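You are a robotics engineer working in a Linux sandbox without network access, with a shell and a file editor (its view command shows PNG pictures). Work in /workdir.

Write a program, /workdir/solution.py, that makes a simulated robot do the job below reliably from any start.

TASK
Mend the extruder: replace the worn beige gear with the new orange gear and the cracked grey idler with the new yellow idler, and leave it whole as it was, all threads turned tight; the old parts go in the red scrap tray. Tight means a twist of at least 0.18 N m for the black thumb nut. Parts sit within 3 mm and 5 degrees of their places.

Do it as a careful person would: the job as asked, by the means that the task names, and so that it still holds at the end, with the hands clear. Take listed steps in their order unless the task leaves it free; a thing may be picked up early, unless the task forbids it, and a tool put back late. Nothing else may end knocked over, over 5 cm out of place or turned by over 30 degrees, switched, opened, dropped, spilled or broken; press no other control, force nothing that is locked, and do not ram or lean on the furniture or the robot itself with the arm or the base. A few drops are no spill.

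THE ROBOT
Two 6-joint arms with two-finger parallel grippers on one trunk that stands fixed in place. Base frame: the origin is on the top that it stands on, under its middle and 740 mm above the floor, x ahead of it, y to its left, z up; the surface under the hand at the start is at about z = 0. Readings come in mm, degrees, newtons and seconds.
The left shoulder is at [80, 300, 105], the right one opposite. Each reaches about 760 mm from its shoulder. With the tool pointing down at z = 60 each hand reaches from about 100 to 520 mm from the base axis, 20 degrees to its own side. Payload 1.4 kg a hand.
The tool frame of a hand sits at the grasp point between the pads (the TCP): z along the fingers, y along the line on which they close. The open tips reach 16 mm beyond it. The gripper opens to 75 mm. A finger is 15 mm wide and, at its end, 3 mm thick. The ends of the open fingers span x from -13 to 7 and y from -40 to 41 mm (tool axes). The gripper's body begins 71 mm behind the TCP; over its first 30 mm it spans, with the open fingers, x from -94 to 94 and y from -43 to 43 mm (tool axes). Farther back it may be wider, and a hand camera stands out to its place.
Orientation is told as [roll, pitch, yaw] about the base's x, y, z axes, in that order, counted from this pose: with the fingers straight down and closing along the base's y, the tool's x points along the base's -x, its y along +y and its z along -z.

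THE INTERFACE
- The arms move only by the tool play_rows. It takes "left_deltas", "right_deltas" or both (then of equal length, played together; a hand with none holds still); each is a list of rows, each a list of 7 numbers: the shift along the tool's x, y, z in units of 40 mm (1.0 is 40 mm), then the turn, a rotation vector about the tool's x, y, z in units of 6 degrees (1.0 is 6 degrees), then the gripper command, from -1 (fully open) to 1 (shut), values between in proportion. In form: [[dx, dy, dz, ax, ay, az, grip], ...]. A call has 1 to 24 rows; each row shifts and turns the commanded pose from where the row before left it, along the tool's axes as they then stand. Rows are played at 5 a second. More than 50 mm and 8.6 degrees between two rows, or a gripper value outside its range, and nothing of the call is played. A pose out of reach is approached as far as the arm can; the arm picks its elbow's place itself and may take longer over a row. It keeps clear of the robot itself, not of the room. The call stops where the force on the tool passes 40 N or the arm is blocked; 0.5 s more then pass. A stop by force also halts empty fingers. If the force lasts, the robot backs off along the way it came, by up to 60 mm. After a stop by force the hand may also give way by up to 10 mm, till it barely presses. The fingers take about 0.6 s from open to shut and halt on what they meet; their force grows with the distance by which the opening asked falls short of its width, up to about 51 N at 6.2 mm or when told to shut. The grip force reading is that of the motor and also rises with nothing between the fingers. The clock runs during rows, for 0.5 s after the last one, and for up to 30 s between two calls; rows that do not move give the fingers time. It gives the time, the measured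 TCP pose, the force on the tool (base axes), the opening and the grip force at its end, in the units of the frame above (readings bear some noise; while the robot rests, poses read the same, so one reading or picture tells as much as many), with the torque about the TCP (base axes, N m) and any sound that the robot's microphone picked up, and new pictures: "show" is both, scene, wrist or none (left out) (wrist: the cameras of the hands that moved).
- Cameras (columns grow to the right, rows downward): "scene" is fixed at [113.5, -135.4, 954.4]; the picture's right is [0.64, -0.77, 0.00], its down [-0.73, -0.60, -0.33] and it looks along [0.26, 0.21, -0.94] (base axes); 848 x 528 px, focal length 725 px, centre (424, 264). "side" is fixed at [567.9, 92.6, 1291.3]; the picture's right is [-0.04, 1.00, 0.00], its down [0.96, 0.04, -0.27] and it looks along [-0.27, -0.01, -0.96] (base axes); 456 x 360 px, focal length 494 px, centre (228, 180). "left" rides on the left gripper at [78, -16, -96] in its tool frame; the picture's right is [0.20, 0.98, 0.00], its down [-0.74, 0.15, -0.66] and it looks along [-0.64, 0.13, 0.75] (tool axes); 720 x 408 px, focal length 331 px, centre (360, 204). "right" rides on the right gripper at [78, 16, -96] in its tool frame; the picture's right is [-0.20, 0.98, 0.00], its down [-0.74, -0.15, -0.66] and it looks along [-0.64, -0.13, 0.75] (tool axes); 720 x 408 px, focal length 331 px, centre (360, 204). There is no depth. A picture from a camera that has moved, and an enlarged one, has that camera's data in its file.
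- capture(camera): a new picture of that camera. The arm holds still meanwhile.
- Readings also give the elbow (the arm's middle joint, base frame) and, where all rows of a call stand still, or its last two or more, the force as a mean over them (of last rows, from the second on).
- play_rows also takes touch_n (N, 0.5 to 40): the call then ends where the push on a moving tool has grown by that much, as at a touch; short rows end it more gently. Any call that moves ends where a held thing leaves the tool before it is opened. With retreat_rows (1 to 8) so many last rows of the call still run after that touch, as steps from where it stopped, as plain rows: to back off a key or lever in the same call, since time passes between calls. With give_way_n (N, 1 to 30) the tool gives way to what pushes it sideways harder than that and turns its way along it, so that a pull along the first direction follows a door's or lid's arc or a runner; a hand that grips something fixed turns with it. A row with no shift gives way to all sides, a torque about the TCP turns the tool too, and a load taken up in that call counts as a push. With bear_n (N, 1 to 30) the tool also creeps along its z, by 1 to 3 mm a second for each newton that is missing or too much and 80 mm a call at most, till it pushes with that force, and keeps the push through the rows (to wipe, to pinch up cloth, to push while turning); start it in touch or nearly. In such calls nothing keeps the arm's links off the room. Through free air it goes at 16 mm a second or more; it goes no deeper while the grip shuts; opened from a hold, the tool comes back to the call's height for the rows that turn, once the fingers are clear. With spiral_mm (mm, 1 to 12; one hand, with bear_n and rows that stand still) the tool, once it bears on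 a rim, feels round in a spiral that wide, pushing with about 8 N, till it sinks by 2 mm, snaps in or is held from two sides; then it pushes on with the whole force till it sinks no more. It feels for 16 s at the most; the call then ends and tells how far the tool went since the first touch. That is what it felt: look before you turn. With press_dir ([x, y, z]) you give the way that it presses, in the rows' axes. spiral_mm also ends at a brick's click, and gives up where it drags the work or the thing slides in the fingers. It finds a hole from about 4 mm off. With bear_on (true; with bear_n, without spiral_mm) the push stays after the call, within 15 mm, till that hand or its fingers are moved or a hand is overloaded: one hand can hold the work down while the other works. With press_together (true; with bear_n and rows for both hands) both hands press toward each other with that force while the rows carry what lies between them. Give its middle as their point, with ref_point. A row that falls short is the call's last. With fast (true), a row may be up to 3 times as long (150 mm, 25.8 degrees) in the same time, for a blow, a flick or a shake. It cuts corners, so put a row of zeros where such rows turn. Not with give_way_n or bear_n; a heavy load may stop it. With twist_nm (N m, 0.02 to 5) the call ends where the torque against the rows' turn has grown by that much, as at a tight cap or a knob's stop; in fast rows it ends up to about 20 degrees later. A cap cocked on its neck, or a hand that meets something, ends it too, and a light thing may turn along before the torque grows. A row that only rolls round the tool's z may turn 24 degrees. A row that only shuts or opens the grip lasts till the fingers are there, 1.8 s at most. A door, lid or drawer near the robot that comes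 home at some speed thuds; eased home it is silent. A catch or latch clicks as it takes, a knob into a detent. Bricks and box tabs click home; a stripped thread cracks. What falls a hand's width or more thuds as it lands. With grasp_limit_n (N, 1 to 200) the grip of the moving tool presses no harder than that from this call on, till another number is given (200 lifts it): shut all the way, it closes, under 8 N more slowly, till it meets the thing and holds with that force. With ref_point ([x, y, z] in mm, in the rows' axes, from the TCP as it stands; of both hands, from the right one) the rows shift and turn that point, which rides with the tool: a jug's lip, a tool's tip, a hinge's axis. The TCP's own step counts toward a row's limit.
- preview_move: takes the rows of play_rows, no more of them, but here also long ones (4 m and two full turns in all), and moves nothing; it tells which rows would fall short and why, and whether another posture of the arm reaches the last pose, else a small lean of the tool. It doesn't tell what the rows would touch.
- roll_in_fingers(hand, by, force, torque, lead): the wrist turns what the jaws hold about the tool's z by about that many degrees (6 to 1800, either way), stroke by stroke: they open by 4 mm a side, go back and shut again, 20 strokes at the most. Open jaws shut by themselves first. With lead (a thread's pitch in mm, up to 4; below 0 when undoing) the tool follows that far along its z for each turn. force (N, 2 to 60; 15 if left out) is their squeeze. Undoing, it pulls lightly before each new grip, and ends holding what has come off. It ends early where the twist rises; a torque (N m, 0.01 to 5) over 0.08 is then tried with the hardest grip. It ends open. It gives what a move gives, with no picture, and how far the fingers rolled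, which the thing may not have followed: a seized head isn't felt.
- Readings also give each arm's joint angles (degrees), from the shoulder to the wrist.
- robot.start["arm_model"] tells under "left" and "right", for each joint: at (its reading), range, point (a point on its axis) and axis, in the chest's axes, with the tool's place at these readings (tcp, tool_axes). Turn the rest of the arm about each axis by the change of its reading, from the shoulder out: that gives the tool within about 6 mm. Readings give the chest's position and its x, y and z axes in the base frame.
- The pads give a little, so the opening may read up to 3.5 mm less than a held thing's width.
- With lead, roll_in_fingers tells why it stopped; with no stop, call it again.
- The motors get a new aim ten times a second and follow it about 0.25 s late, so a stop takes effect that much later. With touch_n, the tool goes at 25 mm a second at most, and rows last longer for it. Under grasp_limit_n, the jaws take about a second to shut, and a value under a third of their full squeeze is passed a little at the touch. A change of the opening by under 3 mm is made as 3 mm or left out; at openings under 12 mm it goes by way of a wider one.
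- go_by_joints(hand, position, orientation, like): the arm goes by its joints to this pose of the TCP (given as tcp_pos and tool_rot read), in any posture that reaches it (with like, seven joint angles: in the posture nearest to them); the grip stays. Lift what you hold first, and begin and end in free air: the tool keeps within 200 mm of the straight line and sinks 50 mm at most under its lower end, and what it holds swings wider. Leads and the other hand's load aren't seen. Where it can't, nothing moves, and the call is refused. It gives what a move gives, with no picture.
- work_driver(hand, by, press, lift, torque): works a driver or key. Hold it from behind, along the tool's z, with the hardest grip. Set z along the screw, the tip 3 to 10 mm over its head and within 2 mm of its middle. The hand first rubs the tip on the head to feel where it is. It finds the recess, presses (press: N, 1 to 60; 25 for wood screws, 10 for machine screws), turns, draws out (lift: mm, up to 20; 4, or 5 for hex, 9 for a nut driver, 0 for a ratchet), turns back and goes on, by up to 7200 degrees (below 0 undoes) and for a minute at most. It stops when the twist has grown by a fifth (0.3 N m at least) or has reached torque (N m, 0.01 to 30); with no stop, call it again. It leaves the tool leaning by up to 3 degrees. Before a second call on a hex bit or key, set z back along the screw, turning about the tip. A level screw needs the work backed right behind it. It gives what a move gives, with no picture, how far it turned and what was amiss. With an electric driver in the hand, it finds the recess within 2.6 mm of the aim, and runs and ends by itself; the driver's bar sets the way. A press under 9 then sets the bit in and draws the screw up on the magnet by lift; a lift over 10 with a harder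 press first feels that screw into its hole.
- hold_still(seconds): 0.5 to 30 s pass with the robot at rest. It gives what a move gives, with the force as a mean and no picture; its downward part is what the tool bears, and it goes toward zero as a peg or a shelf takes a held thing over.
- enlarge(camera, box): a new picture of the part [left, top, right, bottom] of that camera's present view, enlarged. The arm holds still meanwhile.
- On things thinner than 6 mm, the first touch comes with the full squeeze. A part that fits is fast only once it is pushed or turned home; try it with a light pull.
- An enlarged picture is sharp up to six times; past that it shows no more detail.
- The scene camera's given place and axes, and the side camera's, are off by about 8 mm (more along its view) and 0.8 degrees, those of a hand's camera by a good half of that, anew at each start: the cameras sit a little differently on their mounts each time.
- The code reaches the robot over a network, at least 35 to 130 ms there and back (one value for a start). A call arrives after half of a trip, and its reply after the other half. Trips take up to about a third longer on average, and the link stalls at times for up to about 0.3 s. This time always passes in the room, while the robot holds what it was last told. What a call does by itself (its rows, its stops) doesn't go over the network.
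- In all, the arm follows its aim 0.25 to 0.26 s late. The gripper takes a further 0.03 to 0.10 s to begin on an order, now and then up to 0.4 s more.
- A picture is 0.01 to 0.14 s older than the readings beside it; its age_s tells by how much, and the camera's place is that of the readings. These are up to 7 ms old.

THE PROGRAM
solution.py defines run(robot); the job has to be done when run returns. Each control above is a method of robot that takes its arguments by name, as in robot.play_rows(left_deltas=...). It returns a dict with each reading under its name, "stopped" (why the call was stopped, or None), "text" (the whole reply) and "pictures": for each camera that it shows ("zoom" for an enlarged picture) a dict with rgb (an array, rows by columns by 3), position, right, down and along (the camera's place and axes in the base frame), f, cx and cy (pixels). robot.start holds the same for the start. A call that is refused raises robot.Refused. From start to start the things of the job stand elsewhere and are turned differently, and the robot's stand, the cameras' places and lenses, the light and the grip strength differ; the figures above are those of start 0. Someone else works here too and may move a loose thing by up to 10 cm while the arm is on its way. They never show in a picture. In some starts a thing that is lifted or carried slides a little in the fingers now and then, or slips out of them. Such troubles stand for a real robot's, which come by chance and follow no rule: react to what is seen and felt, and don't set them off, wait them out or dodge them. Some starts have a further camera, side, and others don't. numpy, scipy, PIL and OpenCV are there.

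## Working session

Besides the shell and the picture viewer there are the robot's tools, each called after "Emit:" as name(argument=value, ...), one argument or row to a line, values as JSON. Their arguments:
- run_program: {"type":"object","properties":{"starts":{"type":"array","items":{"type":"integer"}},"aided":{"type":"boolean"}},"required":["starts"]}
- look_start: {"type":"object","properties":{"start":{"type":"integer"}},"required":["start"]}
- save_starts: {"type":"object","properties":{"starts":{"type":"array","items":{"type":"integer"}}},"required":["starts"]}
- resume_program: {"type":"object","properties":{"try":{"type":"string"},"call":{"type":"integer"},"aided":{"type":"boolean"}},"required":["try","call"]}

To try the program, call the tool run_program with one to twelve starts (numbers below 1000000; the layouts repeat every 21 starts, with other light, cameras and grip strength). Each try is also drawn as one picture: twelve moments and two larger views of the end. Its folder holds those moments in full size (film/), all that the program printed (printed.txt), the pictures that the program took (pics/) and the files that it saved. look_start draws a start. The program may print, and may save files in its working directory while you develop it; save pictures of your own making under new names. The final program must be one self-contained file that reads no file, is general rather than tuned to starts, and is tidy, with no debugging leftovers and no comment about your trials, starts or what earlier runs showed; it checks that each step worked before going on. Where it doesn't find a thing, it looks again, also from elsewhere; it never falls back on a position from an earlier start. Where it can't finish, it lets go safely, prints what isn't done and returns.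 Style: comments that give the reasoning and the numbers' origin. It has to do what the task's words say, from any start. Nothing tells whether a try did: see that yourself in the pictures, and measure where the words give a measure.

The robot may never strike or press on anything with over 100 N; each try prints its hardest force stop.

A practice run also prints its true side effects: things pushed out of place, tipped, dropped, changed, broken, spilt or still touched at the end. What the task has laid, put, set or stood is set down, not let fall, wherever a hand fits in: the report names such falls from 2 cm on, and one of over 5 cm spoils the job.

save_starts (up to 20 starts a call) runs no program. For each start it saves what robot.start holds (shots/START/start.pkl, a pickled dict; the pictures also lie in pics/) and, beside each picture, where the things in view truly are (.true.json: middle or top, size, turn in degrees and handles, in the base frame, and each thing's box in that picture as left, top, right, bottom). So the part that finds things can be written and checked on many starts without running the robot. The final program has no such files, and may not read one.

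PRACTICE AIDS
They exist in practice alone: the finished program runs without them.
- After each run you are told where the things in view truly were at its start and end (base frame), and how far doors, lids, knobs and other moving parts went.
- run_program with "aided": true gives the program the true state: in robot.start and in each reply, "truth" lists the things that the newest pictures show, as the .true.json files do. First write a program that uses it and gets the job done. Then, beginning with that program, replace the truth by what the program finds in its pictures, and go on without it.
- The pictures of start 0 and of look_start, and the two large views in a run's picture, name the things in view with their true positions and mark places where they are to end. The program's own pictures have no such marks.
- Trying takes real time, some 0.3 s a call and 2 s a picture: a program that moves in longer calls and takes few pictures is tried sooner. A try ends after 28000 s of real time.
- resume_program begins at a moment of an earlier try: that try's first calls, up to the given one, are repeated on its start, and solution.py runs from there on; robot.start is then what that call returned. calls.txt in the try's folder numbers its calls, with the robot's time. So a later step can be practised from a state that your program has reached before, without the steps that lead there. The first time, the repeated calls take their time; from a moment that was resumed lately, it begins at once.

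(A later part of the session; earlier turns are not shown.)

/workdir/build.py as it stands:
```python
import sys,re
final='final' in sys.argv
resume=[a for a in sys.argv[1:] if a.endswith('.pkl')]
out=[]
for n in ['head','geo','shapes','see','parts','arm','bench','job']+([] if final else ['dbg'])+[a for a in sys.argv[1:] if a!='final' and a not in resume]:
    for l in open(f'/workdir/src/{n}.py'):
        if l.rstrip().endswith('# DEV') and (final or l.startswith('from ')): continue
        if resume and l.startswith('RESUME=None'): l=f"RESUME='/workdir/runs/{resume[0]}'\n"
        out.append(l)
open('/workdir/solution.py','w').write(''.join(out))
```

```bash
cd /workdir && python3 build.py final && awk 'length>120' solution.py; wc solution.py; sed -n 1,420p solution.py
```

```text
 1802 11636 90941 solution.py
"""Mends the extruder with the left arm and its hand camera.

The thumb nut and the cover come off and are laid aside, the old idler and gear go in the scrap tray,
the new ones go on, and the cover and the nut go back. The arm's readings are some degrees off, so
each grasp and each fit is lined up by what the camera shows of the fingers, the part and its place.
"""
import re
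from contextlib import suppress
from functools import lru_cache
from itertools import product

import cv2
import numpy as np
from scipy.spatial.transform import Rotation

# ------------------------------------------------------------------------------------------------
# Poses: 4 x 4 matrices, in mm and degrees throughout
# ------------------------------------------------------------------------------------------------

X, Y, Z = np.eye(3)
DOWN = np.diag([-1.0, 1.0, -1.0])   # the tool's axes at roll = pitch = yaw = 0


def rotvec(v):
    return cv2.Rodrigues(np.radians(np.asarray(v, float)))[0]


def turn_of(T):
    return Rotation.from_matrix(T[:3, :3]).as_rotvec(degrees=True)


def pose(p=(0, 0, 0), R=np.eye(3)):
    T = np.eye(4)
    T[:3, :3], T[:3, 3] = R, p
    return T


def spin(yaw):
    return pose(R=rotvec(yaw * Z))


def inv(T):
    return pose(-T[:3, :3].T @ T[:3, 3], T[:3, :3].T)


def apply(T, p):
    return np.asarray(p, float) @ T[:3, :3].T + T[:3, 3]


def unit(v):
    return v / np.maximum(np.linalg.norm(v, axis=-1, keepdims=True), 1e-9)


def nudged(T, x, pivot=np.zeros(3)):
    """T shifted by x[:3] and turned by x[3:] about the pivot, all in T's own axes."""
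    return T @ pose(pivot + x[:3], rotvec(x[3:])) @ pose(-pivot)


def nudge_between(A, B, pivot=np.zeros(3)):
    D = inv(A) @ B
    return np.r_[apply(D, pivot) - pivot, turn_of(D)]


def raised(T, height):
    return pose(height * Z) @ T


def wrapped(angle):
    return (angle + 180) % 360 - 180


def tilt_of(T):
    return np.degrees(np.arccos(np.clip(T[2, 2], -1, 1)))


def yaw_of(T):
    return np.degrees(np.arctan2(T[1, 0] - T[0, 1], T[0, 0] + T[1, 1]))


def levelled(T):
    return pose(T[:3, 3]) @ spin(yaw_of(T))


def lying_flat(T, within):
    """Level, either way up, if it is within that many degrees of it."""
    over = pose(R=DOWN) if tilt_of(T) > 90 else pose()
    return levelled(T @ over) @ over if tilt_of(T @ over) < within else T


# ------------------------------------------------------------------------------------------------
# Shapes: things are built of convex solids, which tell what they hide and where their edges are
# ------------------------------------------------------------------------------------------------

METAL, MAT, WOOD, TEAL, ORANGE, YELLOW, RED, BEIGE, BLACK, GREY, WHITE = range(11)


class Solid:
    """Bounding planes, and edge samples as (point, direction, one face's normal, the other's)."""

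    def __init__(self, colour, normals, offsets, edges, bevel=0.0, weight=1.0, barrel=None):
        self.colour, self.bevel, self.weight, self.barrel = colour, bevel, weight, barrel
        self.normals, self.offsets = np.array(normals, float), np.array(offsets, float)
        self.edges = np.concatenate(edges)


def line(p, q, face, other, step, trim):
    length = max(np.linalg.norm(q - p) - 2 * trim, 0.0)
    n = int(round(length / step))
    along = (np.arange(n)[:, None] + 0.5) / max(n, 1) - 0.5
    rest = [np.tile(v, (n, 1)) for v in (unit(q - p), face, other)]
    return np.stack([(p + q) / 2 + along * length * unit(q - p)] + rest, axis=1)


def prism(colour, low, high, bevel=0.0, weight=1.0, step=2.5, ends=True, sides=True):
    """The solid between two level outlines with the same number of corners."""
    low, high = np.array(low, float), np.array(high, float)
    middle, n = (low.mean(0) + high.mean(0)) / 2, len(low)
    walls = unit(np.cross(np.roll(low, -1, 0) - low, high - low))
    walls *= np.sign((walls * (low - middle)).sum(1))[:, None]
    edges = [np.zeros((0, 4, 3))]
    for k in range(n):
        if sides:
            edges.append(line(low[k], high[k], walls[k - 1], walls[k], step, bevel))
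        if ends:
            edges.append(line(low[k], low[(k + 1) % n], walls[k], -Z, step, bevel))
            edges.append(line(high[k], high[(k + 1) % n], walls[k], Z, step, bevel))
    offsets = np.r_[(walls * low).sum(1), high[0, 2], -low[0, 2]]
    return Solid(colour, np.r_[walls, [Z, -Z]], offsets, edges, bevel, weight)


def oblong(x, y, z):
    return [(x[0], y[0], z), (x[1], y[0], z), (x[1], y[1], z), (x[0], y[1], z)]


def box(colour, x, y, z, bevel=0.0, weight=1.0, step=2.5):
    return prism(colour, oblong(x, y, z[0]), oblong(x, y, z[1]), bevel, weight, step)


def ring(x, y, r, z, n, face):
    a = (np.arange(n) + 0.5) * 2 * np.pi / n
    out = np.c_[np.cos(a), np.sin(a), 0 * a]
    return np.stack([[x, y, z] + r * out, np.cross(Z, out), np.tile(face * Z, (n, 1)), out], axis=1)


def cylinder(colour, x, y, r, z, bevel=0.0, weight=1.0):
    n, out = int(np.clip(4 * r, 14, 60)), ring(0, 0, 1, 0, 16, 1)[:, 0]
    return Solid(colour, np.r_[out, [Z, -Z]], np.r_[out[:, :2] @ [x, y] + r, z[1], -z[0]],
                 [ring(x, y, r, z[1], n, 1), ring(x, y, r, z[0], n, -1)], bevel, weight,
                 (x, y, r, z[0] + bevel, z[1] - bevel))


def hole(x, y, z, top, bottom, weight=1.0):
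    """A hole's rims, by their radii, on a part that is z high. Its planes enclose nothing, so it hides nothing."""
    rims = np.concatenate([ring(x, y, r, at, 16, face) for r, at, face in ((top, z, 1), (bottom, 0, -1)) if r])
    rims[:, 3] = 0.02 * rims[:, 3] - rims[:, 2]
    return Solid(METAL, [Z, -Z], [-9, -9], [rims], weight=weight)


class Shape:
    """Solids gathered into arrays. Each piece is (solids, where their origin lies)."""

    def __init__(self, *pieces):
        placed = [(s, np.array(at, float)) for solids, at in pieces for s in solids]
        self.colour, self.bevel, self.weight = (
            np.array([getattr(s, name) for s, _ in placed]) for name in ('colour', 'bevel', 'weight'))
        self.normals = np.concatenate([s.normals for s, _ in placed])
        self.offsets = np.concatenate([s.offsets + s.normals @ at for s, at in placed])
        self.starts = np.cumsum([0] + [len(s.offsets) for s, _ in placed[:-1]])
        self.edges = np.concatenate([s.edges + np.outer([1, 0, 0, 0], at) for s, at in placed])
        self.owner = np.concatenate([np.full(len(s.edges), k) for k, (s, _) in enumerate(placed)])
        self.barrels = [(k, s.barrel + np.r_[at[:2], 0, at[2], at[2]])
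                        for k, (s, at) in enumerate(placed) if s.barrel]
        self.points = self.edges[:, 0]
        self.middle = (self.points.min(0) + self.points.max(0)) / 2

    def depths(self, T, rays, grow=0.0):
        """For each ray from the camera and each solid, the depth at which it enters (or inf)."""
        rate = (rays @ T[:3, :3] @ self.normals.T + 1e-9).astype(np.float32)
        t = (self.offsets + grow - self.normals @ inv(T)[:3, 3]).astype(np.float32) / rate
        enter = np.maximum.reduceat(np.where(rate < 0, t, 0), self.starts, axis=1)
        leave = np.minimum.reduceat(np.where(rate > 0, t, np.inf), self.starts, axis=1)
        return np.where(enter < leave, enter, np.inf)

    def distance(self, points):
        """How far points lie outside the shape, at the least; negative inside."""
        beyond = points @ self.normals.T - self.offsets
        return np.maximum.reduceat(beyond, self.starts, axis=1).min(axis=1)

    def outline(self, eye):
        """The edges that face the eye: points, outward directions, is it a silhouette, solid."""
        p, along, a, b = self.edges.transpose(1, 0, 2)
        bevel = self.bevel[self.owner, None]
        p = p - bevel * (a + b)
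        ray = unit(p - eye)
        sees_a, sees_b = (ray * a).sum(1) < 0, (ray * b).sum(1) < 0
        out = unit(np.cross(along, ray))
        out *= np.where((out * (a + b)).sum(1) < 0, -1, 1)[:, None]
        rim = sees_a != sees_b
        p = p + bevel * np.where(rim[:, None], out, unit(a + b))
        rows = [np.c_[p, out, rim, self.owner][sees_a | sees_b]]
        for k, (x, y, r, z0, z1) in self.barrels:
            to, z = eye[:2] - [x, y], np.arange(z0 + 1.5, z1 - 1, 2.0)
            half = np.arccos(min(1.0, r / np.hypot(*to)))
            for angle in np.arctan2(to[1], to[0]) + np.array([half, -half]):
                out = np.tile([np.cos(angle), np.sin(angle), 0], (len(z), 1))
                rows.append(np.c_[out[:, :2] * r + [x, y], z, out, z * 0 + 1, z * 0 + k])
        rows = np.concatenate(rows)
        rows = rows[self.weight[rows[:, 7].astype(int)] > 0]
        return rows[:, :3], rows[:, 3:6], rows[:, 6] > 0, rows[:, 7].astype(int)


# ------------------------------------------------------------------------------------------------
# Seeing: colours in a picture, and fitting a shape's edges to it
# ------------------------------------------------------------------------------------------------

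MAT_COLOUR = np.array([0.74, 1.0, 1.32])   # the blue mat under neutral light; it sets the white balance


def hue_saturation(rgb):
    hsv = cv2.cvtColor(np.ascontiguousarray(rgb, np.float32), cv2.COLOR_RGB2HSV)
    return hsv[..., 0], hsv[..., 1], hsv[..., 2]


def closed(mask, size):
    return cv2.morphologyEx(mask.astype(np.uint8), cv2.MORPH_CLOSE, np.ones((size, size))) > 0


def opened(mask, size):
    return ~closed(~mask, size)


def colours_of(rgb, white):
    """A colour class for each pixel of a picture that is scaled so that the mat's green is 1."""
    h, s, v = hue_saturation(rgb)
    r, g, b = rgb.transpose(2, 0, 1)
    rules = [(ORANGE, (h > 11) & (h < 34) & (r > 1.45 * g) & (s > 0.52) & (v > 0.45)),
             (YELLOW, (h > 33) & (h < 75) & (g > 1.9 * b) & (v > 0.45)),
             (RED, ((h <= 11) | (h > 340)) & (s > 0.35) & (v > 0.55)),
             (MAT, (h > 201) & (h < 228) & (s > np.where(v > 0.7, 0.28, 0.36)) & (v > 0.4)),
             (TEAL, (h > 145) & (h < 200) & (s > 0.13) & (v > 0.3)),
             (BLACK, v < 0.6),
             (WOOD, (h > 25) & (h < 60) & (s > 0.38)),
             (BEIGE, (h > 20) & (h < 65) & (s > 0.17)),
             (WHITE, v > white)]
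    return np.select([mask for _, mask in rules], [c for c, _ in rules], GREY).astype(np.uint8)


def shows_as(classes, colour):
    """Plain colours fall in several classes, with the light and with what their gloss mirrors."""
    plain = {BLACK: (BLACK, GREY), GREY: (BLACK, GREY, BEIGE, WOOD, WHITE), BEIGE: (GREY, BEIGE, WOOD, WHITE)}
    return np.isin(classes, plain.get(colour, colour))


class View:
    """A picture of the hand's camera. `mat` is the mat's colour as last seen, in case none shows."""

    def __init__(self, picture, mat):
        self.rgb = np.asarray(picture['rgb']).astype(np.float32)
        self.f, self.centre = float(picture['f']), np.array([picture['cx'], picture['cy']]) - 0.5
        self.size = np.array(self.rgb.shape[1::-1])
        smooth = cv2.GaussianBlur(self.rgb, (0, 0), 0.8)
        h, s, v = hue_saturation(smooth)
        blue = (h > 198) & (h < 235) & (s > 0.33) & (v > 50)
        self.mat = np.median(smooth[blue], axis=0) if blue.mean() > 0.06 else mat
        self.colours = colours_of(smooth * MAT_COLOUR / self.mat, min(1.5, 235 / self.mat[1]))

    def project(self, p):
        return self.centre + self.f * p[..., :2] / np.maximum(p[..., 2:], 1.0)

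    def rays(self, uv):
        uv = np.asarray(uv, float)
        return np.concatenate([(uv - self.centre) / self.f, np.ones(uv.shape[:-1] + (1,))], axis=-1)

    def holds(self, uv, margin=0):
        return ((uv >= margin) & (uv <= self.size - 1 - margin)).all(axis=-1)

    def colour_at(self, uv):
        u, v = np.moveaxis(np.clip(np.round(uv), 0, self.size - 1).astype(int), -1, 0)
        return self.colours[v, u]


def first_hit(scene, rays, grow=0.0):
    """Depth and colour of what each ray meets first in the scene: [(shape, pose in the camera)]."""
    depth, colour = np.full(len(rays), np.inf), np.full(len(rays), -1)
    for shape, T in scene:
        d = shape.depths(T, rays, grow)
        nearer = d.min(1) < depth
        depth[nearer], colour[nearer] = d.min(1)[nearer], shape.colour[d.argmin(1)][nearer]
    return depth, colour


def visible_edges(view, shape, T, others):
    """The shape's edge samples that the view shows, with their pixels, normals and backgrounds."""
    p, out, rim, owner = shape.outline(inv(T)[:3, 3])
    seen = apply(T, p)
    keep = view.holds(view.project(seen), 4) & (seen[:, 2] > 20)
    p, out, rim, owner, seen = (a[keep] for a in (p, out, rim, owner, seen))
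    own = shape.depths(T, seen / seen[:, 2:], -0.3)
    own[np.arange(len(p)), owner] = np.inf
    # Other things count as 1 mm larger, so that their edges are not taken for this one's.
    keep = np.minimum(own.min(1), first_hit(others, seen / seen[:, 2:], 1.0)[0] + 3) > seen[:, 2] - 0.5
    p, out, rim, owner, seen = (a[keep] for a in (p, out, rim, owner, seen))
    uv = view.project(seen)
    normal = unit(view.project(seen + 0.1 * out @ T[:3, :3].T) - uv)
    behind = first_hit([(shape, T)] + list(others), view.rays(uv + 3 * normal))[1]
    return p, uv, normal, rim, owner, behind


def edge_candidates(view, uv, normal, colour, contrasts, reach):
    """The four likeliest edges along each normal: their offsets in pixels and scores up to 1."""
    s = np.arange(-reach - 3, reach + 4)
    across = uv[:, None] + s[:, None] * normal[:, None]
    along = normal[:, None, ::-1] * [-1, 1]
    profile = sum(cv2.remap(view.rgb, (across + k * along).astype(np.float32), None, cv2.INTER_LINEAR,
                            borderMode=cv2.BORDER_REPLICATE) for k in (-2, -1, 0, 1, 2)) / 5
    slope = np.linalg.norm(profile[:, 3:-1] - profile[:, 1:-3], axis=2)
    before, here, after = slope[:, :-2], slope[:, 1:-1], slope[:, 2:]
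    offset = s[3:-3] + np.clip(0.5 * (before - after) / np.minimum(before - 2 * here + after, -1e-6), -0.5, 0.5)
    # Strength by ratios, so that exposure doesn't matter; a change of tint counts more than one of shade.
    log = np.log(profile + 10)
    change = log[:, 5:-1] - log[:, 1:-5]
    shade = change.mean(2)
    strength = np.sqrt(0.5 * shade ** 2 + 3 * ((change - shade[..., None]) ** 2).sum(2))
    score = np.clip((strength - 0.03) / 0.17, 0, 1) * ((here >= before) & (here > after))
    # A coloured solid must show its colour inside the edge, and lose it outside if the background differs.
    shown, colour_2d = view.colour_at(across), colour[:, None]
    own = (shown == colour_2d) * 0.5
    akin = own + ((shown == ORANGE) & (colour_2d == YELLOW)) * 0.5   # the idler's side mirrors the gear
    inside, outside = akin[:, :-6] + akin[:, 1:-5], own[:, 5:-1] + own[:, 6:]
    vivid = np.isin(colour, (TEAL, ORANGE, YELLOW, RED))
    score[vivid] *= 0.1 + 0.9 * inside[vivid]
    score[vivid & contrasts] *= 1 - 0.9 * outside[vivid & contrasts]
    dark = (colour == BLACK) & contrasts
    score[dark] *= np.where(shade[dark] > 0, 1, 0.2)
    best = np.argsort(-score * np.exp(-0.5 * (offset / reach) ** 2), axis=1)[:, :4]
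    return np.take_along_axis(offset, best, 1), np.take_along_axis(score, best, 1)


class Fit:
    """The pose of a shape that best explains the edges in some views from one place of the camera.

    sights: [(view, shape, other things that may hide it)]; guess: its pose in the camera's axes;
    spread: the guess's standard deviations along and about the shape's axes, turning about pivot.
    Gives pose, quality (the share of its outline that the views bear out), the weighted number of
    outline samples in view, and information (the inverse covariance, by the views alone).
    """

    def __init__(self, sights, guess, spread, pivot=None):
        self.guess, self.spread = guess, np.array(spread, float)
        self.pivot = sights[0][1].middle if pivot is None else pivot
        self.pose, self.quality, self.samples, self.information = guess, 0.0, 0.0, np.zeros((6, 6))
        view, shape, _ = sights[0]
        doubt = self.spread[:2].max() + np.radians(self.spread[3:].max()) * 15
        reach = int(np.clip(2.5 * doubt * view.f / max(apply(guess, shape.middle)[2], 50), 6, 45))
        if self.improve(sights[:1], reach, 32):
            for reach, tries in ((8, 8), (4, 1), (3, 1)):
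                self.improve(sights, reach, tries)

    def measure(self, view, shape, others, reach):
        p, uv, normal, rim, owner, behind = visible_edges(view, shape, self.pose, others)
        if not len(p):
            return np.zeros((0, 6)), np.zeros((0, 4)), np.zeros((0, 4)), np.zeros(0)
        colour = shape.colour[owner]
        contrasts = rim & (behind != colour)
        offset, score = edge_candidates(view, uv, normal, colour, contrasts, reach)
        seen = apply(self.pose, p)
        pull = np.c_[normal, -(normal * seen[:, :2]).sum(1) / seen[:, 2]] * view.f / seen[:, 2:]
        pull = pull @ self.pose[:3, :3]
        weight = shape.weight[owner] * np.where(contrasts, 1, np.where(rim, 0.5, 0.25))
        return np.c_[pull, np.radians(np.cross(p - self.pivot, pull))], offset, score, weight

    def improve(self, sights, reach, tries):
        """Anneals several starting poses toward the edges within reach, and keeps the best."""
        J, offset, score, weight = (np.concatenate(a) for a in zip(*(self.measure(*s, reach) for s in sights)))
        if len(J) < 12:
            return False
        prior, home = np.diag(self.spread ** -2), nudge_between(self.pose, self.guess, self.pivot)
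        scatter = np.linalg.inv(prior + J.T @ J / len(J) * (4 / reach) ** 2)
        x = np.random.default_rng(0).multivariate_normal(np.zeros(6), 2 * scatter, tries)
        x[0] = 0
        squares = (J[:, :, None] * J[:, None]).reshape(-1, 36)
        for sigma in np.geomspace(reach / 3, max(0.8, reach / 16), 8):
            near = score * np.exp(-0.5 * ((offset - (x @ J.T)[..., None]) / sigma) ** 2)
            total = near.sum(2)
            # Neighbouring samples share their errors, so each counts as twice as noisy as it looks.
            w = weight * total / (total + 0.15) / (2 * sigma) ** 2
            information = (w @ squares).reshape(-1, 6, 6)
            pulled = (w * (near * offset).sum(2) / (total + 1e-9)) @ J + prior @ home
            x = np.linalg.solve(information + prior, pulled[..., None])[..., 0]
        merit = 0.3 * np.log1p(total / 0.3) @ weight - 0.5 * (((x - home) / self.spread) ** 2).sum(1)
        best = merit.argmax()
        close = np.abs(offset - (J @ x[best])[:, None]) < 1.5
        self.pose, self.samples = nudged(self.pose, x[best], self.pivot), weight.sum()
        self.quality = (score * close).max(1) @ weight / self.samples
        self.information = information[best]
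        return True


def colour_match(view, shape, T, colour, others):
    """Share of the shape's visible area of this colour that has it in the view, and that area in px."""
    uv = view.project(apply(T, shape.points))
    low, high = np.maximum(uv.min(0), 0), np.minimum(uv.max(0), view.size - 1)
    if (high - low).min() < 4:
        return 0.0, 0.0
    grid = np.stack(np.meshgrid(*np.linspace(low, high, 28).T), -1).reshape(-1, 2)
    depth, expected = first_hit([(shape, T)], view.rays(grid), -0.5)
    grid = grid[(expected == colour) & (depth < first_hit(others, view.rays(grid), 0.5)[0])]
    if len(grid) < 8:
        return 0.0, 0.0
    return shows_as(view.colour_at(grid), colour).mean(), len(grid) * np.prod(high - low) / 27 ** 2


class Patches:
    """Where a view shows a colour that the known things in it don't account for."""

    def __init__(self, view, colour, known):
        self.view, self.colour = view, colour
        coarse = np.dstack(np.meshgrid(*[np.arange(2, size, 4) for size in view.size]))
        depth, theirs = first_hit(known, view.rays(coarse.reshape(-1, 2)), 2.5)
        self.depth, self.unclear = (
```

```bash
cd /workdir && sed -n 420,830p solution.py
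```

```text
        self.depth, self.unclear = (
            cv2.resize(np.float32(a).reshape(coarse.shape[:2]), tuple(view.size), interpolation=cv2.INTER_NEAREST)
            for a in (depth, shows_as(theirs, colour) | (theirs == METAL) | (depth < 140) & (theirs == BLACK)))
        self.mask = shows_as(view.colours, colour) & (self.unclear == 0)

    def blobs(self):
        mask = opened(self.mask, 3)
        count, labels = cv2.connectedComponents(cv2.dilate(mask.astype(np.uint8), np.ones((7, 7))))
        blobs = [np.argwhere((labels == k) & mask)[:, ::-1] for k in range(1, count)]
        return [blob for blob in blobs if len(blob) > 60]

    def overlap(self, shape, T, corners):
        """How well a pose (in the camera) covers what lies within the corners, and its offset from that in px."""
        view = self.view
        uv = np.r_[np.clip(view.project(apply(T, shape.points[::3])), 0, view.size - 1), corners]
        grid = np.stack(np.meshgrid(*np.linspace(uv.min(0), uv.max(0), 24).T), -1).reshape(-1, 2)
        (u, v), (depth, colour) = grid.T.astype(int), first_hit([(shape, T)], view.rays(grid))
        tells = (self.unclear[v, u] == 0) & ((depth < self.depth[v, u] + 8) | np.isinf(depth)) & (colour != METAL)
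        expected, found = tells & (colour == self.colour), tells & self.mask[v, u]
        if not expected.any() or not found.any():
            return 0.0, np.zeros(2)
        return (expected & found).sum() / (expected | found).sum(), grid[found].mean(0) - grid[expected].mean(0)


# ------------------------------------------------------------------------------------------------
# The things of the job, measured from pictures. The extruder's origin is on the table under its
# shaft, with y toward the idler's pins. A loose part has these axes too, and its origin on its
# underside.
# ------------------------------------------------------------------------------------------------

def both(make):
    return [make(side) for side in (-1, 1)]


FRAME = [box(GREY, (-50, 50), (-78, 58), (0, 5), 0.5, step=4),
         *[cylinder(BLACK, x, y, 4.25, (5, 7), weight=0.6) for x in (-43, 43) for y in (-70.5, 50.5)],
         *[box(METAL, (-36, 36), y, (5, 44), 1, 0.4, 4) for y in ((38, 46), (-68, -60))],
         box(METAL, (-21, 21), (-56, -14), (10, 44), weight=0),                     # motor
         box(TEAL, (-38, 38), (-70, 48), (44, 54), 2, step=3),                      # deck
         cylinder(METAL, 0, -35, 11, (55, 65), weight=0),                           # pinion
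         cylinder(TEAL, 0, -54, 5, (54, 80), weight=0.5),                           # post
         *both(lambda side: cylinder(TEAL, 24 * side, 30, 6, (54, 67), weight=0.5)),
         *both(lambda side: cylinder(METAL, 24 * side, 30, 3, (67, 92), 0.8)),      # pins
         cylinder(METAL, 0, 0, 4, (54, 80)), cylinder(METAL, 0, 0, 3, (80, 101), 0.5)]

TRAY = [box(RED, (-84, 84), (-49, 49), (0, 24), 2, step=5)]
TRAY_WALLS = Shape(([*both(lambda side: box(RED, sorted((78 * side, 84 * side)), (-49, 49), (0, 24))),
                     *both(lambda side: box(RED, (-84, 84), sorted((43 * side, 49 * side)), (0, 24)))], (0, 0, 0)))
TRAY_FLOOR = 4.0


TOOTH = 360 / 34   # degrees from one of the gear's teeth to the next
HUB = [cylinder(METAL, 0, 0, 9.9, (10.6, 24)), cylinder(METAL, 0, 0, 7, (0, 2), weight=0), hole(0, 0, 24, 4.2, 4.2)]


def gear_solids(colour):
    """As it looks from afar, where the teeth blur into a rim."""
    return [cylinder(colour, 0, 0, 26, (2, 10.6)), *HUB]


def toothed_solids(colour):
    tooth = [[(23.5, -1.5, z), (27, -0.53, z), (27, 0.53, z), (23.5, 1.5, z)] for z in (2, 10.6)]
    teeth = [prism(colour, *apply(spin(k * TOOTH), tooth), step=1.5, sides=False) for k in range(34)]
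    return [cylinder(colour, 0, 0, 24, (2, 10.6), weight=0), *HUB, *teeth]


def idler_solids(colour):
    """The roller turns between two tabs. The top shows its axle, and the underside has wider countersinks."""
    return [box(colour, (-33, 33), (-8, 8), (0, 13), 1.2, step=2),
            *[box(colour, (-4.3, 4.3), (-13.7, -7), z, 0.4, step=1.5) for z in ((0, 2.5), (10.5, 13))],
            cylinder(METAL, 0, -10, 8, (3, 10), weight=0.7), hole(0, -10, 13, 2.4, 0, 2),
            *both(lambda side: hole(24 * side, 0, 13, 3.7, 4.3, 2))]


COVER = [box(TEAL, (-14, 14), (-60, 20), (0, 8), 1, step=2), box(TEAL, (-32, 32), (20, 40), (0, 8), 1, step=2),
         hole(0, 0, 8, 3.7, 3.5), *both(lambda side: hole(24 * side, 30, 8, 3.8, 4.6, 2))]

NUT = [cylinder(BLACK, 0, 0, 12.7, (4, 13)), cylinder(BLACK, 0, 0, 7, (0, 4)), hole(0, 0, 13, 3.45, 3.5, 2)]
PITCH = 1.0    # the stud is an M6
THREAD = 5.5   # how high over its seat the nut stands where the thread begins

# A finger's outline in the tool's axes: z, how far it reaches back along x, and its thickness.
FINGER = [(16, -6.7, 2.3), (13, -9.7, 3.0), (4, -19.1, 4.7), (-6, -27.2, 6.15), (-18, -37.1, 10.1),
          (-30, -46.7, 15.3), (-42, -82, 20.2), (-52, -95, 24.3)]


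def hand_shape(opening, *more):
    """The fingers and their slide, which is what the hand's camera sees of it."""
    solids = [box(BLACK, (-97, 7), (-62, 62), (-110, -54), weight=0, step=12), *more]
    for side in (-1, 1):
        levels = [oblong((back, 6.2), side * (opening / 2 + np.array([0.04 * (16 - z), thick])), z)
                  for z, back, thick in FINGER]
        solids += [prism(BLACK, low, high, step=1.5, ends=high is levels[0])
                   for high, low in zip(levels, levels[1:])]
    return Shape((solids, (0, 0, 0)))


@lru_cache
def whole_hand(opening):
    """With the camera and the wrist, for keeping clear of things."""
    return hand_shape(min(opening, 75), box(BLACK, (-94, 97), (-43, 43), (-116, -71), step=5),
                      box(BLACK, (-90, 2), (-46, 46), (-230, -110), step=10))


# ------------------------------------------------------------------------------------------------
# The left arm. All moves are planned in joint angles, where its friction and its errors live.
# ------------------------------------------------------------------------------------------------

class Trouble(Exception):
    """A step didn't come out as it should; it may be tried again."""


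class Slipped(Trouble):
    """The part has left the fingers."""


JOINTS = [0, 1, 3, 4, 5, 6]   # the third of the seven angles that are read is always zero
OPEN = 75.0
ROW_UNITS = np.array([40.0, 40, 40, 6, 6, 6])


def tool_reading(reply):
    R = Rotation.from_euler('xyz', reply['left_tool_rot'], degrees=True).as_matrix()
    return pose(reply['left_tcp_pos'], R @ DOWN)


def drawn_in(q):
    """The same bearing and turn of the wrist, with the hand high up and near the arm's foot."""
    return np.array([q[0], 5, 85, 85, 90, q[5]])


class Chain:
    """Kinematics by the joint axes that the robot tells."""

    def __init__(self, start):
        model, chest = start['arm_model']['left'], np.array(start['chest position'])
        self.at = np.array(model['at'])[JOINTS]
        self.low, self.high = np.array(model['range'])[JOINTS].T
        self.points, self.axes = np.array(model['point'])[JOINTS] + chest, unit(np.array(model['axis'])[JOINTS])
        self.tool = pose(model['tcp'] + chest, Rotation.from_matrix(np.array(model['tool_axes']).T).as_matrix())
        self.base = self.points[0] * [1, 1, 0]

    def frames(self, q):
        T, points, axes = np.eye(4), [], []
        for p, a, angle in zip(self.points, self.axes, q - self.at):
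            points.append(apply(T, p))
            axes.append(T[:3, :3] @ a)
            R = rotvec(a * angle)
            T = T @ pose(p - R @ p, R)
        return T @ self.tool, np.array(points), np.array(axes)

    def fk(self, q):
        return self.frames(q)[0]

    def bearing(self, points):
        return np.degrees(np.arctan2(*(points - self.base).T[1::-1]))

    def wrist(self, T, points):
        """About the last joint's angle, for a tool that is turned like T and stands at these points."""
        return wrapped(yaw_of(T @ pose(R=DOWN)) - self.bearing(points))

    def ik(self, T, q=None):
        if q is None:   # begin with the elbow up and the arm pointing at the place
            q = [-self.bearing(T[:3, 3]), 15, 80, 75, 90, self.wrist(T, T[:3, 3])]
        q = np.array(q, float)
        for _ in range(30):
            now, points, axes = self.frames(q)
            miss = np.r_[T[:3, 3] - now[:3, 3], turn_of(T @ inv(now))]
            if np.abs(miss).max() < 0.003:
                q[5] = wrapped(q[5])
                return q
            J = np.vstack([np.radians(np.cross(axes, now[:3, 3] - points)).T, axes.T])
            step = np.linalg.solve(J.T @ J + 1e-4 * np.eye(6), J.T @ miss)
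            q += step * min(1.0, 20 / np.abs(step).max())
        return None

    def leaning_ik(self, T, q=None):
        """High up or far out the tool can't point straight down; it then leans outward as much as it must.
        Near the arm's foot it swings about the wrist for that, which keeps the wrist off the first joint's axis."""
        out = (T[:3, 3] - self.base) * [1, 1, 0]
        axis, swing = np.cross(unit(out), Z), unit(out) * np.interp(np.linalg.norm(out), (140, 210), (3.3, 0))
        for lean in range(0, 60, 2):
            found = self.ik(pose(T[:3, 3] + swing * lean, rotvec(axis * lean) @ T[:3, :3]), q)
            if found is not None and found[3] < self.high[3] - 1 and found[2] > 20:
                return found
        raise Trouble('a place is out of reach')

    def margin(self, q):
        return -99.0 if q is None else min((q - self.low).min(), (self.high - q).min())


class Arm:
    # Each joint trails its aim by up to a degree. An approach that always turns the joints the same
    # way (that of a descent) and ends slowly leaves the same lag each time, so it can be allowed for.
    BACK = np.array([1.5, 1.5, 2.5, -2.5, 1.5, 1.5])
    FRICTION = np.array([0.5, 0.5, 0.9, 0.6, 0.55, 0.55])
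    RAMP = [1, 1, 0.8, 0.6, 0.4, 0.3, 0.2, 0.1, 0]
    TRAVEL_HEIGHT = 155.0   # a held part then passes 25 mm over the extruder's stud

    def __init__(self, robot):
        self.robot, self.chain = robot, Chain(robot.start)
        self.error = np.zeros(8)   # what the six joints truly differ from their readings, and two sags
        self.lag = np.sign(self.BACK) * self.FRICTION
        self.grip, self.holding = -1.0, False
        self.note(robot.start)
        self.take_aim(self.q)

    def take_aim(self, q):
        """aim: the joint angles last asked for. command: the pose that the robot has summed up from the rows."""
        self.aim, self.command = q.copy(), self.chain.fk(q)

    def note(self, reply):
        self.reply, self.opening = reply, reply['left_gripper_width']
        angles = np.array(reply['left_joint angles'])[JOINTS]
        finer = self.chain.ik(tool_reading(reply), angles)
        self.q = angles if finer is None else finer

    def deviation(self, q, error):
        """Shoulder and elbow sag in proportion to how far out from them the wrist is."""
        points = self.chain.frames(q)[1]
        levers = np.linalg.norm((points[3] - points[1:3])[:, :2], axis=1) / 250 - 0.8
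        return error[:6] + np.r_[0, error[6:8] * levers, 0, 0, 0]

    def tool_at(self, q, error=None):
        return self.chain.fk(q + self.deviation(q, self.error if error is None else error))

    @property
    def tool(self):
        return self.tool_at(self.q)

    def joints_for(self, T, near=None):
        q = self.chain.ik(T, near)
        return None if q is None else q - self.deviation(q, self.error)

    def reach(self, T):
        q = self.chain.leaning_ik(T)
        return q - self.deviation(q, self.error)

    def nearness_to_body(self, T):
        """Asks the robot about the way down to a pose and round it: a cost, or inf where it would meet its body."""
        trials = [(np.inf, shift) for shift in ((150 - T[2, 3]) * Z, -25 * T[:3, 2], -3 * Z)]
        trials += [(cost, gap * way - 3 * Z) for cost, gap in ((6, 8), (2, 22)) for way in (-X, Y, -Y)]
        try:
            ends = [self.reach(pose(shift) @ T) for _, shift in trials]
        except Trouble:
            return np.inf
        aims = [*np.linspace(*self.ends_of_swing(ends[0]), 10), *ends]
        poses = [self.command] + [self.chain.fk(np.clip(q, self.chain.low + 2, self.chain.high - 2)) for q in aims]
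        rows = [[*nudge_between(A, B) / ROW_UNITS, -1] for A, B in zip(poses, poses[1:])]
        text = self.robot.preview_move(left_deltas=rows)['text']
        met = re.search(r'row (\d+): the arm would meet', text)
        return trials[max(int(met[1]) - 11, 0)][0] if met else 0

    def play(self, aims, rest=1):
        """Runs through the aims, in rows of up to 38 mm and 7.7 degrees (5 of any but the last joint), and rests."""
        rows = []
        for aim in aims:
            aim = np.clip(aim, self.chain.low + 1, self.chain.high - 1)
            path = [self.chain.fk(q) for q in np.linspace(self.aim, aim, 7)]
            sixths = np.array([nudge_between(A, B) for A, B in zip(path, path[1:])]).reshape(6, 2, 3)
            count = max(6 * (np.linalg.norm(sixths, axis=2) / [38, 7.7]).max(), np.abs(aim - self.aim)[:5].max() / 5)
            for q in np.linspace(self.aim, aim, int(count) + 2)[1:]:
                # The robot drops a row's finest digits; what is rounded off here goes into the next row.
                step = np.round(nudge_between(self.command, self.chain.fk(q)) / ROW_UNITS * 500) / 500
                rows.append([*step, self.grip])
                self.aim, self.command = q, nudged(self.command, step * ROW_UNITS)
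        self.send(rows + [[0] * 6 + [self.grip]] * rest)

    def roll(self, angle, pace=15.0, **options):
        """Turns about the tool's own axis, anticlockwise as seen from above, by `pace` degrees a row."""
        count = int(np.ceil(abs(angle) / pace))
        turn = round(-angle / count / 6, 3)
        for _ in range(count):
            self.command = self.command @ spin(6 * turn)
            self.aim = self.chain.ik(self.command, self.aim)
        return self.send([[0, 0, 0, 0, 0, turn, self.grip]] * count + [[0] * 6 + [self.grip]], **options)

    def send(self, rows, **options):
        for first in range(0, len(rows), 24):
            try:
                reply = self.robot.play_rows(left_deltas=rows[first:first + 24], **options)
            except self.robot.Refused as refusal:
                self.take_aim(self.q)
                self.renew_aim()
                raise Trouble(f'a move was refused ({refusal})')
            self.note(reply)
            why = reply['stopped'] or ('out of reach' if 'out of reach' in reply['text'] else '')
            if why:
                self.take_aim(self.q)   # the robot has set its aim to about where it is
            if self.holding and (self.opening < 6 or 'left the tool' in why):
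                self.holding = False
                raise Slipped('it slipped out of the fingers')
            if why and not (options and 'torque' in why):
                raise Trouble(f'the arm was stopped ({why})')
            if why:
                return True
        return False

    def set_opening(self, opening):
        self.grip = float(np.clip(1 - 2 * opening / OPEN, -1, 1))
        self.play([], rest=2)

    def shift(self, shift, step=4.0):
        """Straight on from the present aim."""
        shares = np.linspace(0, 1, int(np.linalg.norm(shift) / step) + 2)[1:]
        self.play([self.chain.leaning_ik(pose(share * shift) @ self.command, self.aim) for share in shares])

    def renew_aim(self):
        """The robot's sum of the rows drifts from this one's; a move to the aim as such sets both equal."""
        q = np.clip(self.aim, self.chain.low + 2, self.chain.high - 2)
        T = self.chain.fk(q)
        angles = Rotation.from_matrix(T[:3, :3] @ DOWN).as_euler('xyz', degrees=True)
        try:
            self.note(self.robot.go_by_joints(hand='left', position=T[:3, 3].tolist(), orientation=angles.tolist(),
                                              like=np.insert(q, 2, 0).tolist()))
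        except self.robot.Refused:
            return   # too near something for such a move; the next one makes up for it
        self.take_aim(q)

    def rise(self):
        """Straight up to the travelling height, or as far as the arm can keep to that line and on by the joints."""
        height, aims = self.TRAVEL_HEIGHT - self.tool[2, 3], []
        if height < 10:
            return
        try:
            for h in np.linspace(0, height, int(height / 15) + 2)[1:]:
                aims.append(self.chain.leaning_ik(raised(self.command, h), self.aim))
        except Trouble:
            aims.append(drawn_in(self.aim))
        self.play(aims)
        self.renew_aim()

    def ends_of_swing(self, q):
        """An arm that is stretched out would sweep into the leaflets, so it is drawn in for a swing."""
        return [drawn_in(a) if a[1] > 15 else a for a in (self.aim, q)]

    def swing(self, q):
        """To joint angles high over the table."""
        self.rise()
        self.play([*self.ends_of_swing(q), q] if abs(q[0] - self.aim[0]) > 12 else [q])

    def travel(self, T):
        """To the pose, from straight above."""
        height = max(self.TRAVEL_HEIGHT - T[2, 3], 0)
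        self.swing(self.reach(raised(T, height)))
        steps = np.linspace(height, 0, int(height / 15) + 2)[1:]
        self.play([self.reach(raised(T, h)) + self.lag for h in steps if h > 18])

    def settle_within(self, T, slack, tries=5):
        """Joints stick and slip by chance, so the approach is made again till it comes out close enough."""
        for _ in range(tries):
            self.settle(T)
            if self.is_at(T, slack):
                break

    def is_at(self, T, slack):
        miss = nudge_between(T, self.tool)
        return np.linalg.norm(miss[:2]) < slack and abs(miss[2]) < 4 and np.abs(miss[3:]).max() < 1.5 * slack

    def settle(self, T, onward=None):
        """The slow approach to a pose from 20 mm higher up. With onward, it runs on by that shift."""
        q = self.reach(T)
        if self.chain.margin(q) < -4:
            raise Trouble('a place is beyond the range of a joint')
        aims = [q + self.lag - share * self.BACK for share in self.RAMP]
        if onward is not None:
            shares = np.linspace(0, 1, int(np.linalg.norm(onward) / 2.5) + 2)[1:]
            aims += [self.reach(pose(share * onward) @ T) + self.lag for share in shares]
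        self.play(aims)
        # Friction leaves the tool up to 10 mm off its aim, and laying a part down adds a few.
        if np.linalg.norm((self.chain.fk(self.q) - self.command)[:3, 3]) > 22:
            self.play([self.q])
            raise Trouble('the hand is held up by something')
        if onward is None and np.abs(q - self.q).max() < 2:
            self.lag += 0.6 * (q - self.q)


# ------------------------------------------------------------------------------------------------
# What is where on the bench, as the hand's camera finds it
# ------------------------------------------------------------------------------------------------

def grasp(y, tips, yaw, x=0.0):
    """The tool in a part's axes, pointing down, with the fingertips (16 mm past the TCP) at that height."""
    return pose((x, y, tips + 16)) @ spin(yaw) @ pose(R=DOWN)


class Part:
    """seat: its place in the extruder. entry: how far over the seat it meets the stud or the pins.
    grasps: (tool pose, width held, cost). A round part may lie and be held at any yaw."""

    def __init__(self, name, solids, colour, seat=(0, 0, 0), entry=0, grasps=(), is_round=False):
        self.name, self.solids, self.colour, self.shape = name, solids, colour, Shape((solids, (0, 0, 0)))
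        self.seat, self.entry, self.grasps, self.is_round = pose(seat), entry, grasps, is_round
        self.radius = np.linalg.norm((self.shape.points - self.shape.middle)[:, :2], axis=1).max()
        self.turned_over = nudged(np.eye(4), np.r_[0 * X, 180 * Y], solids[0].edges[:, 0, 2].mean() * Z)
        # The tilts at which it can lie, each with the range from which it topples there.
        self.rests = {0: (0, 35), 90: (75, 105), 180: (150, 180)}
        self.stands = 0        # how high over its seat it stands when it has been put on
        self.toothed = None    # a finer shape, for enlarged pictures
        self.pose = None       # where it was last seen lying loose
        self.tumbled = False   # it may not be upright
        self.not_at = []       # where it was looked for in vain
        self.overturned = []   # the poses in which it was laid down other than upright
        self.astray = False    # it is on the extruder, but has to come off again

    def height(self, extruder, found):
        return (found - extruder @ self.seat)[2, 3]

    def sits_wrong(self, extruder, found):
        """Caught on something it stands too high; upside down, the nut's rim stands 4 mm too low."""
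        return not -2.5 < self.height(extruder, found) - self.stands < 2
```

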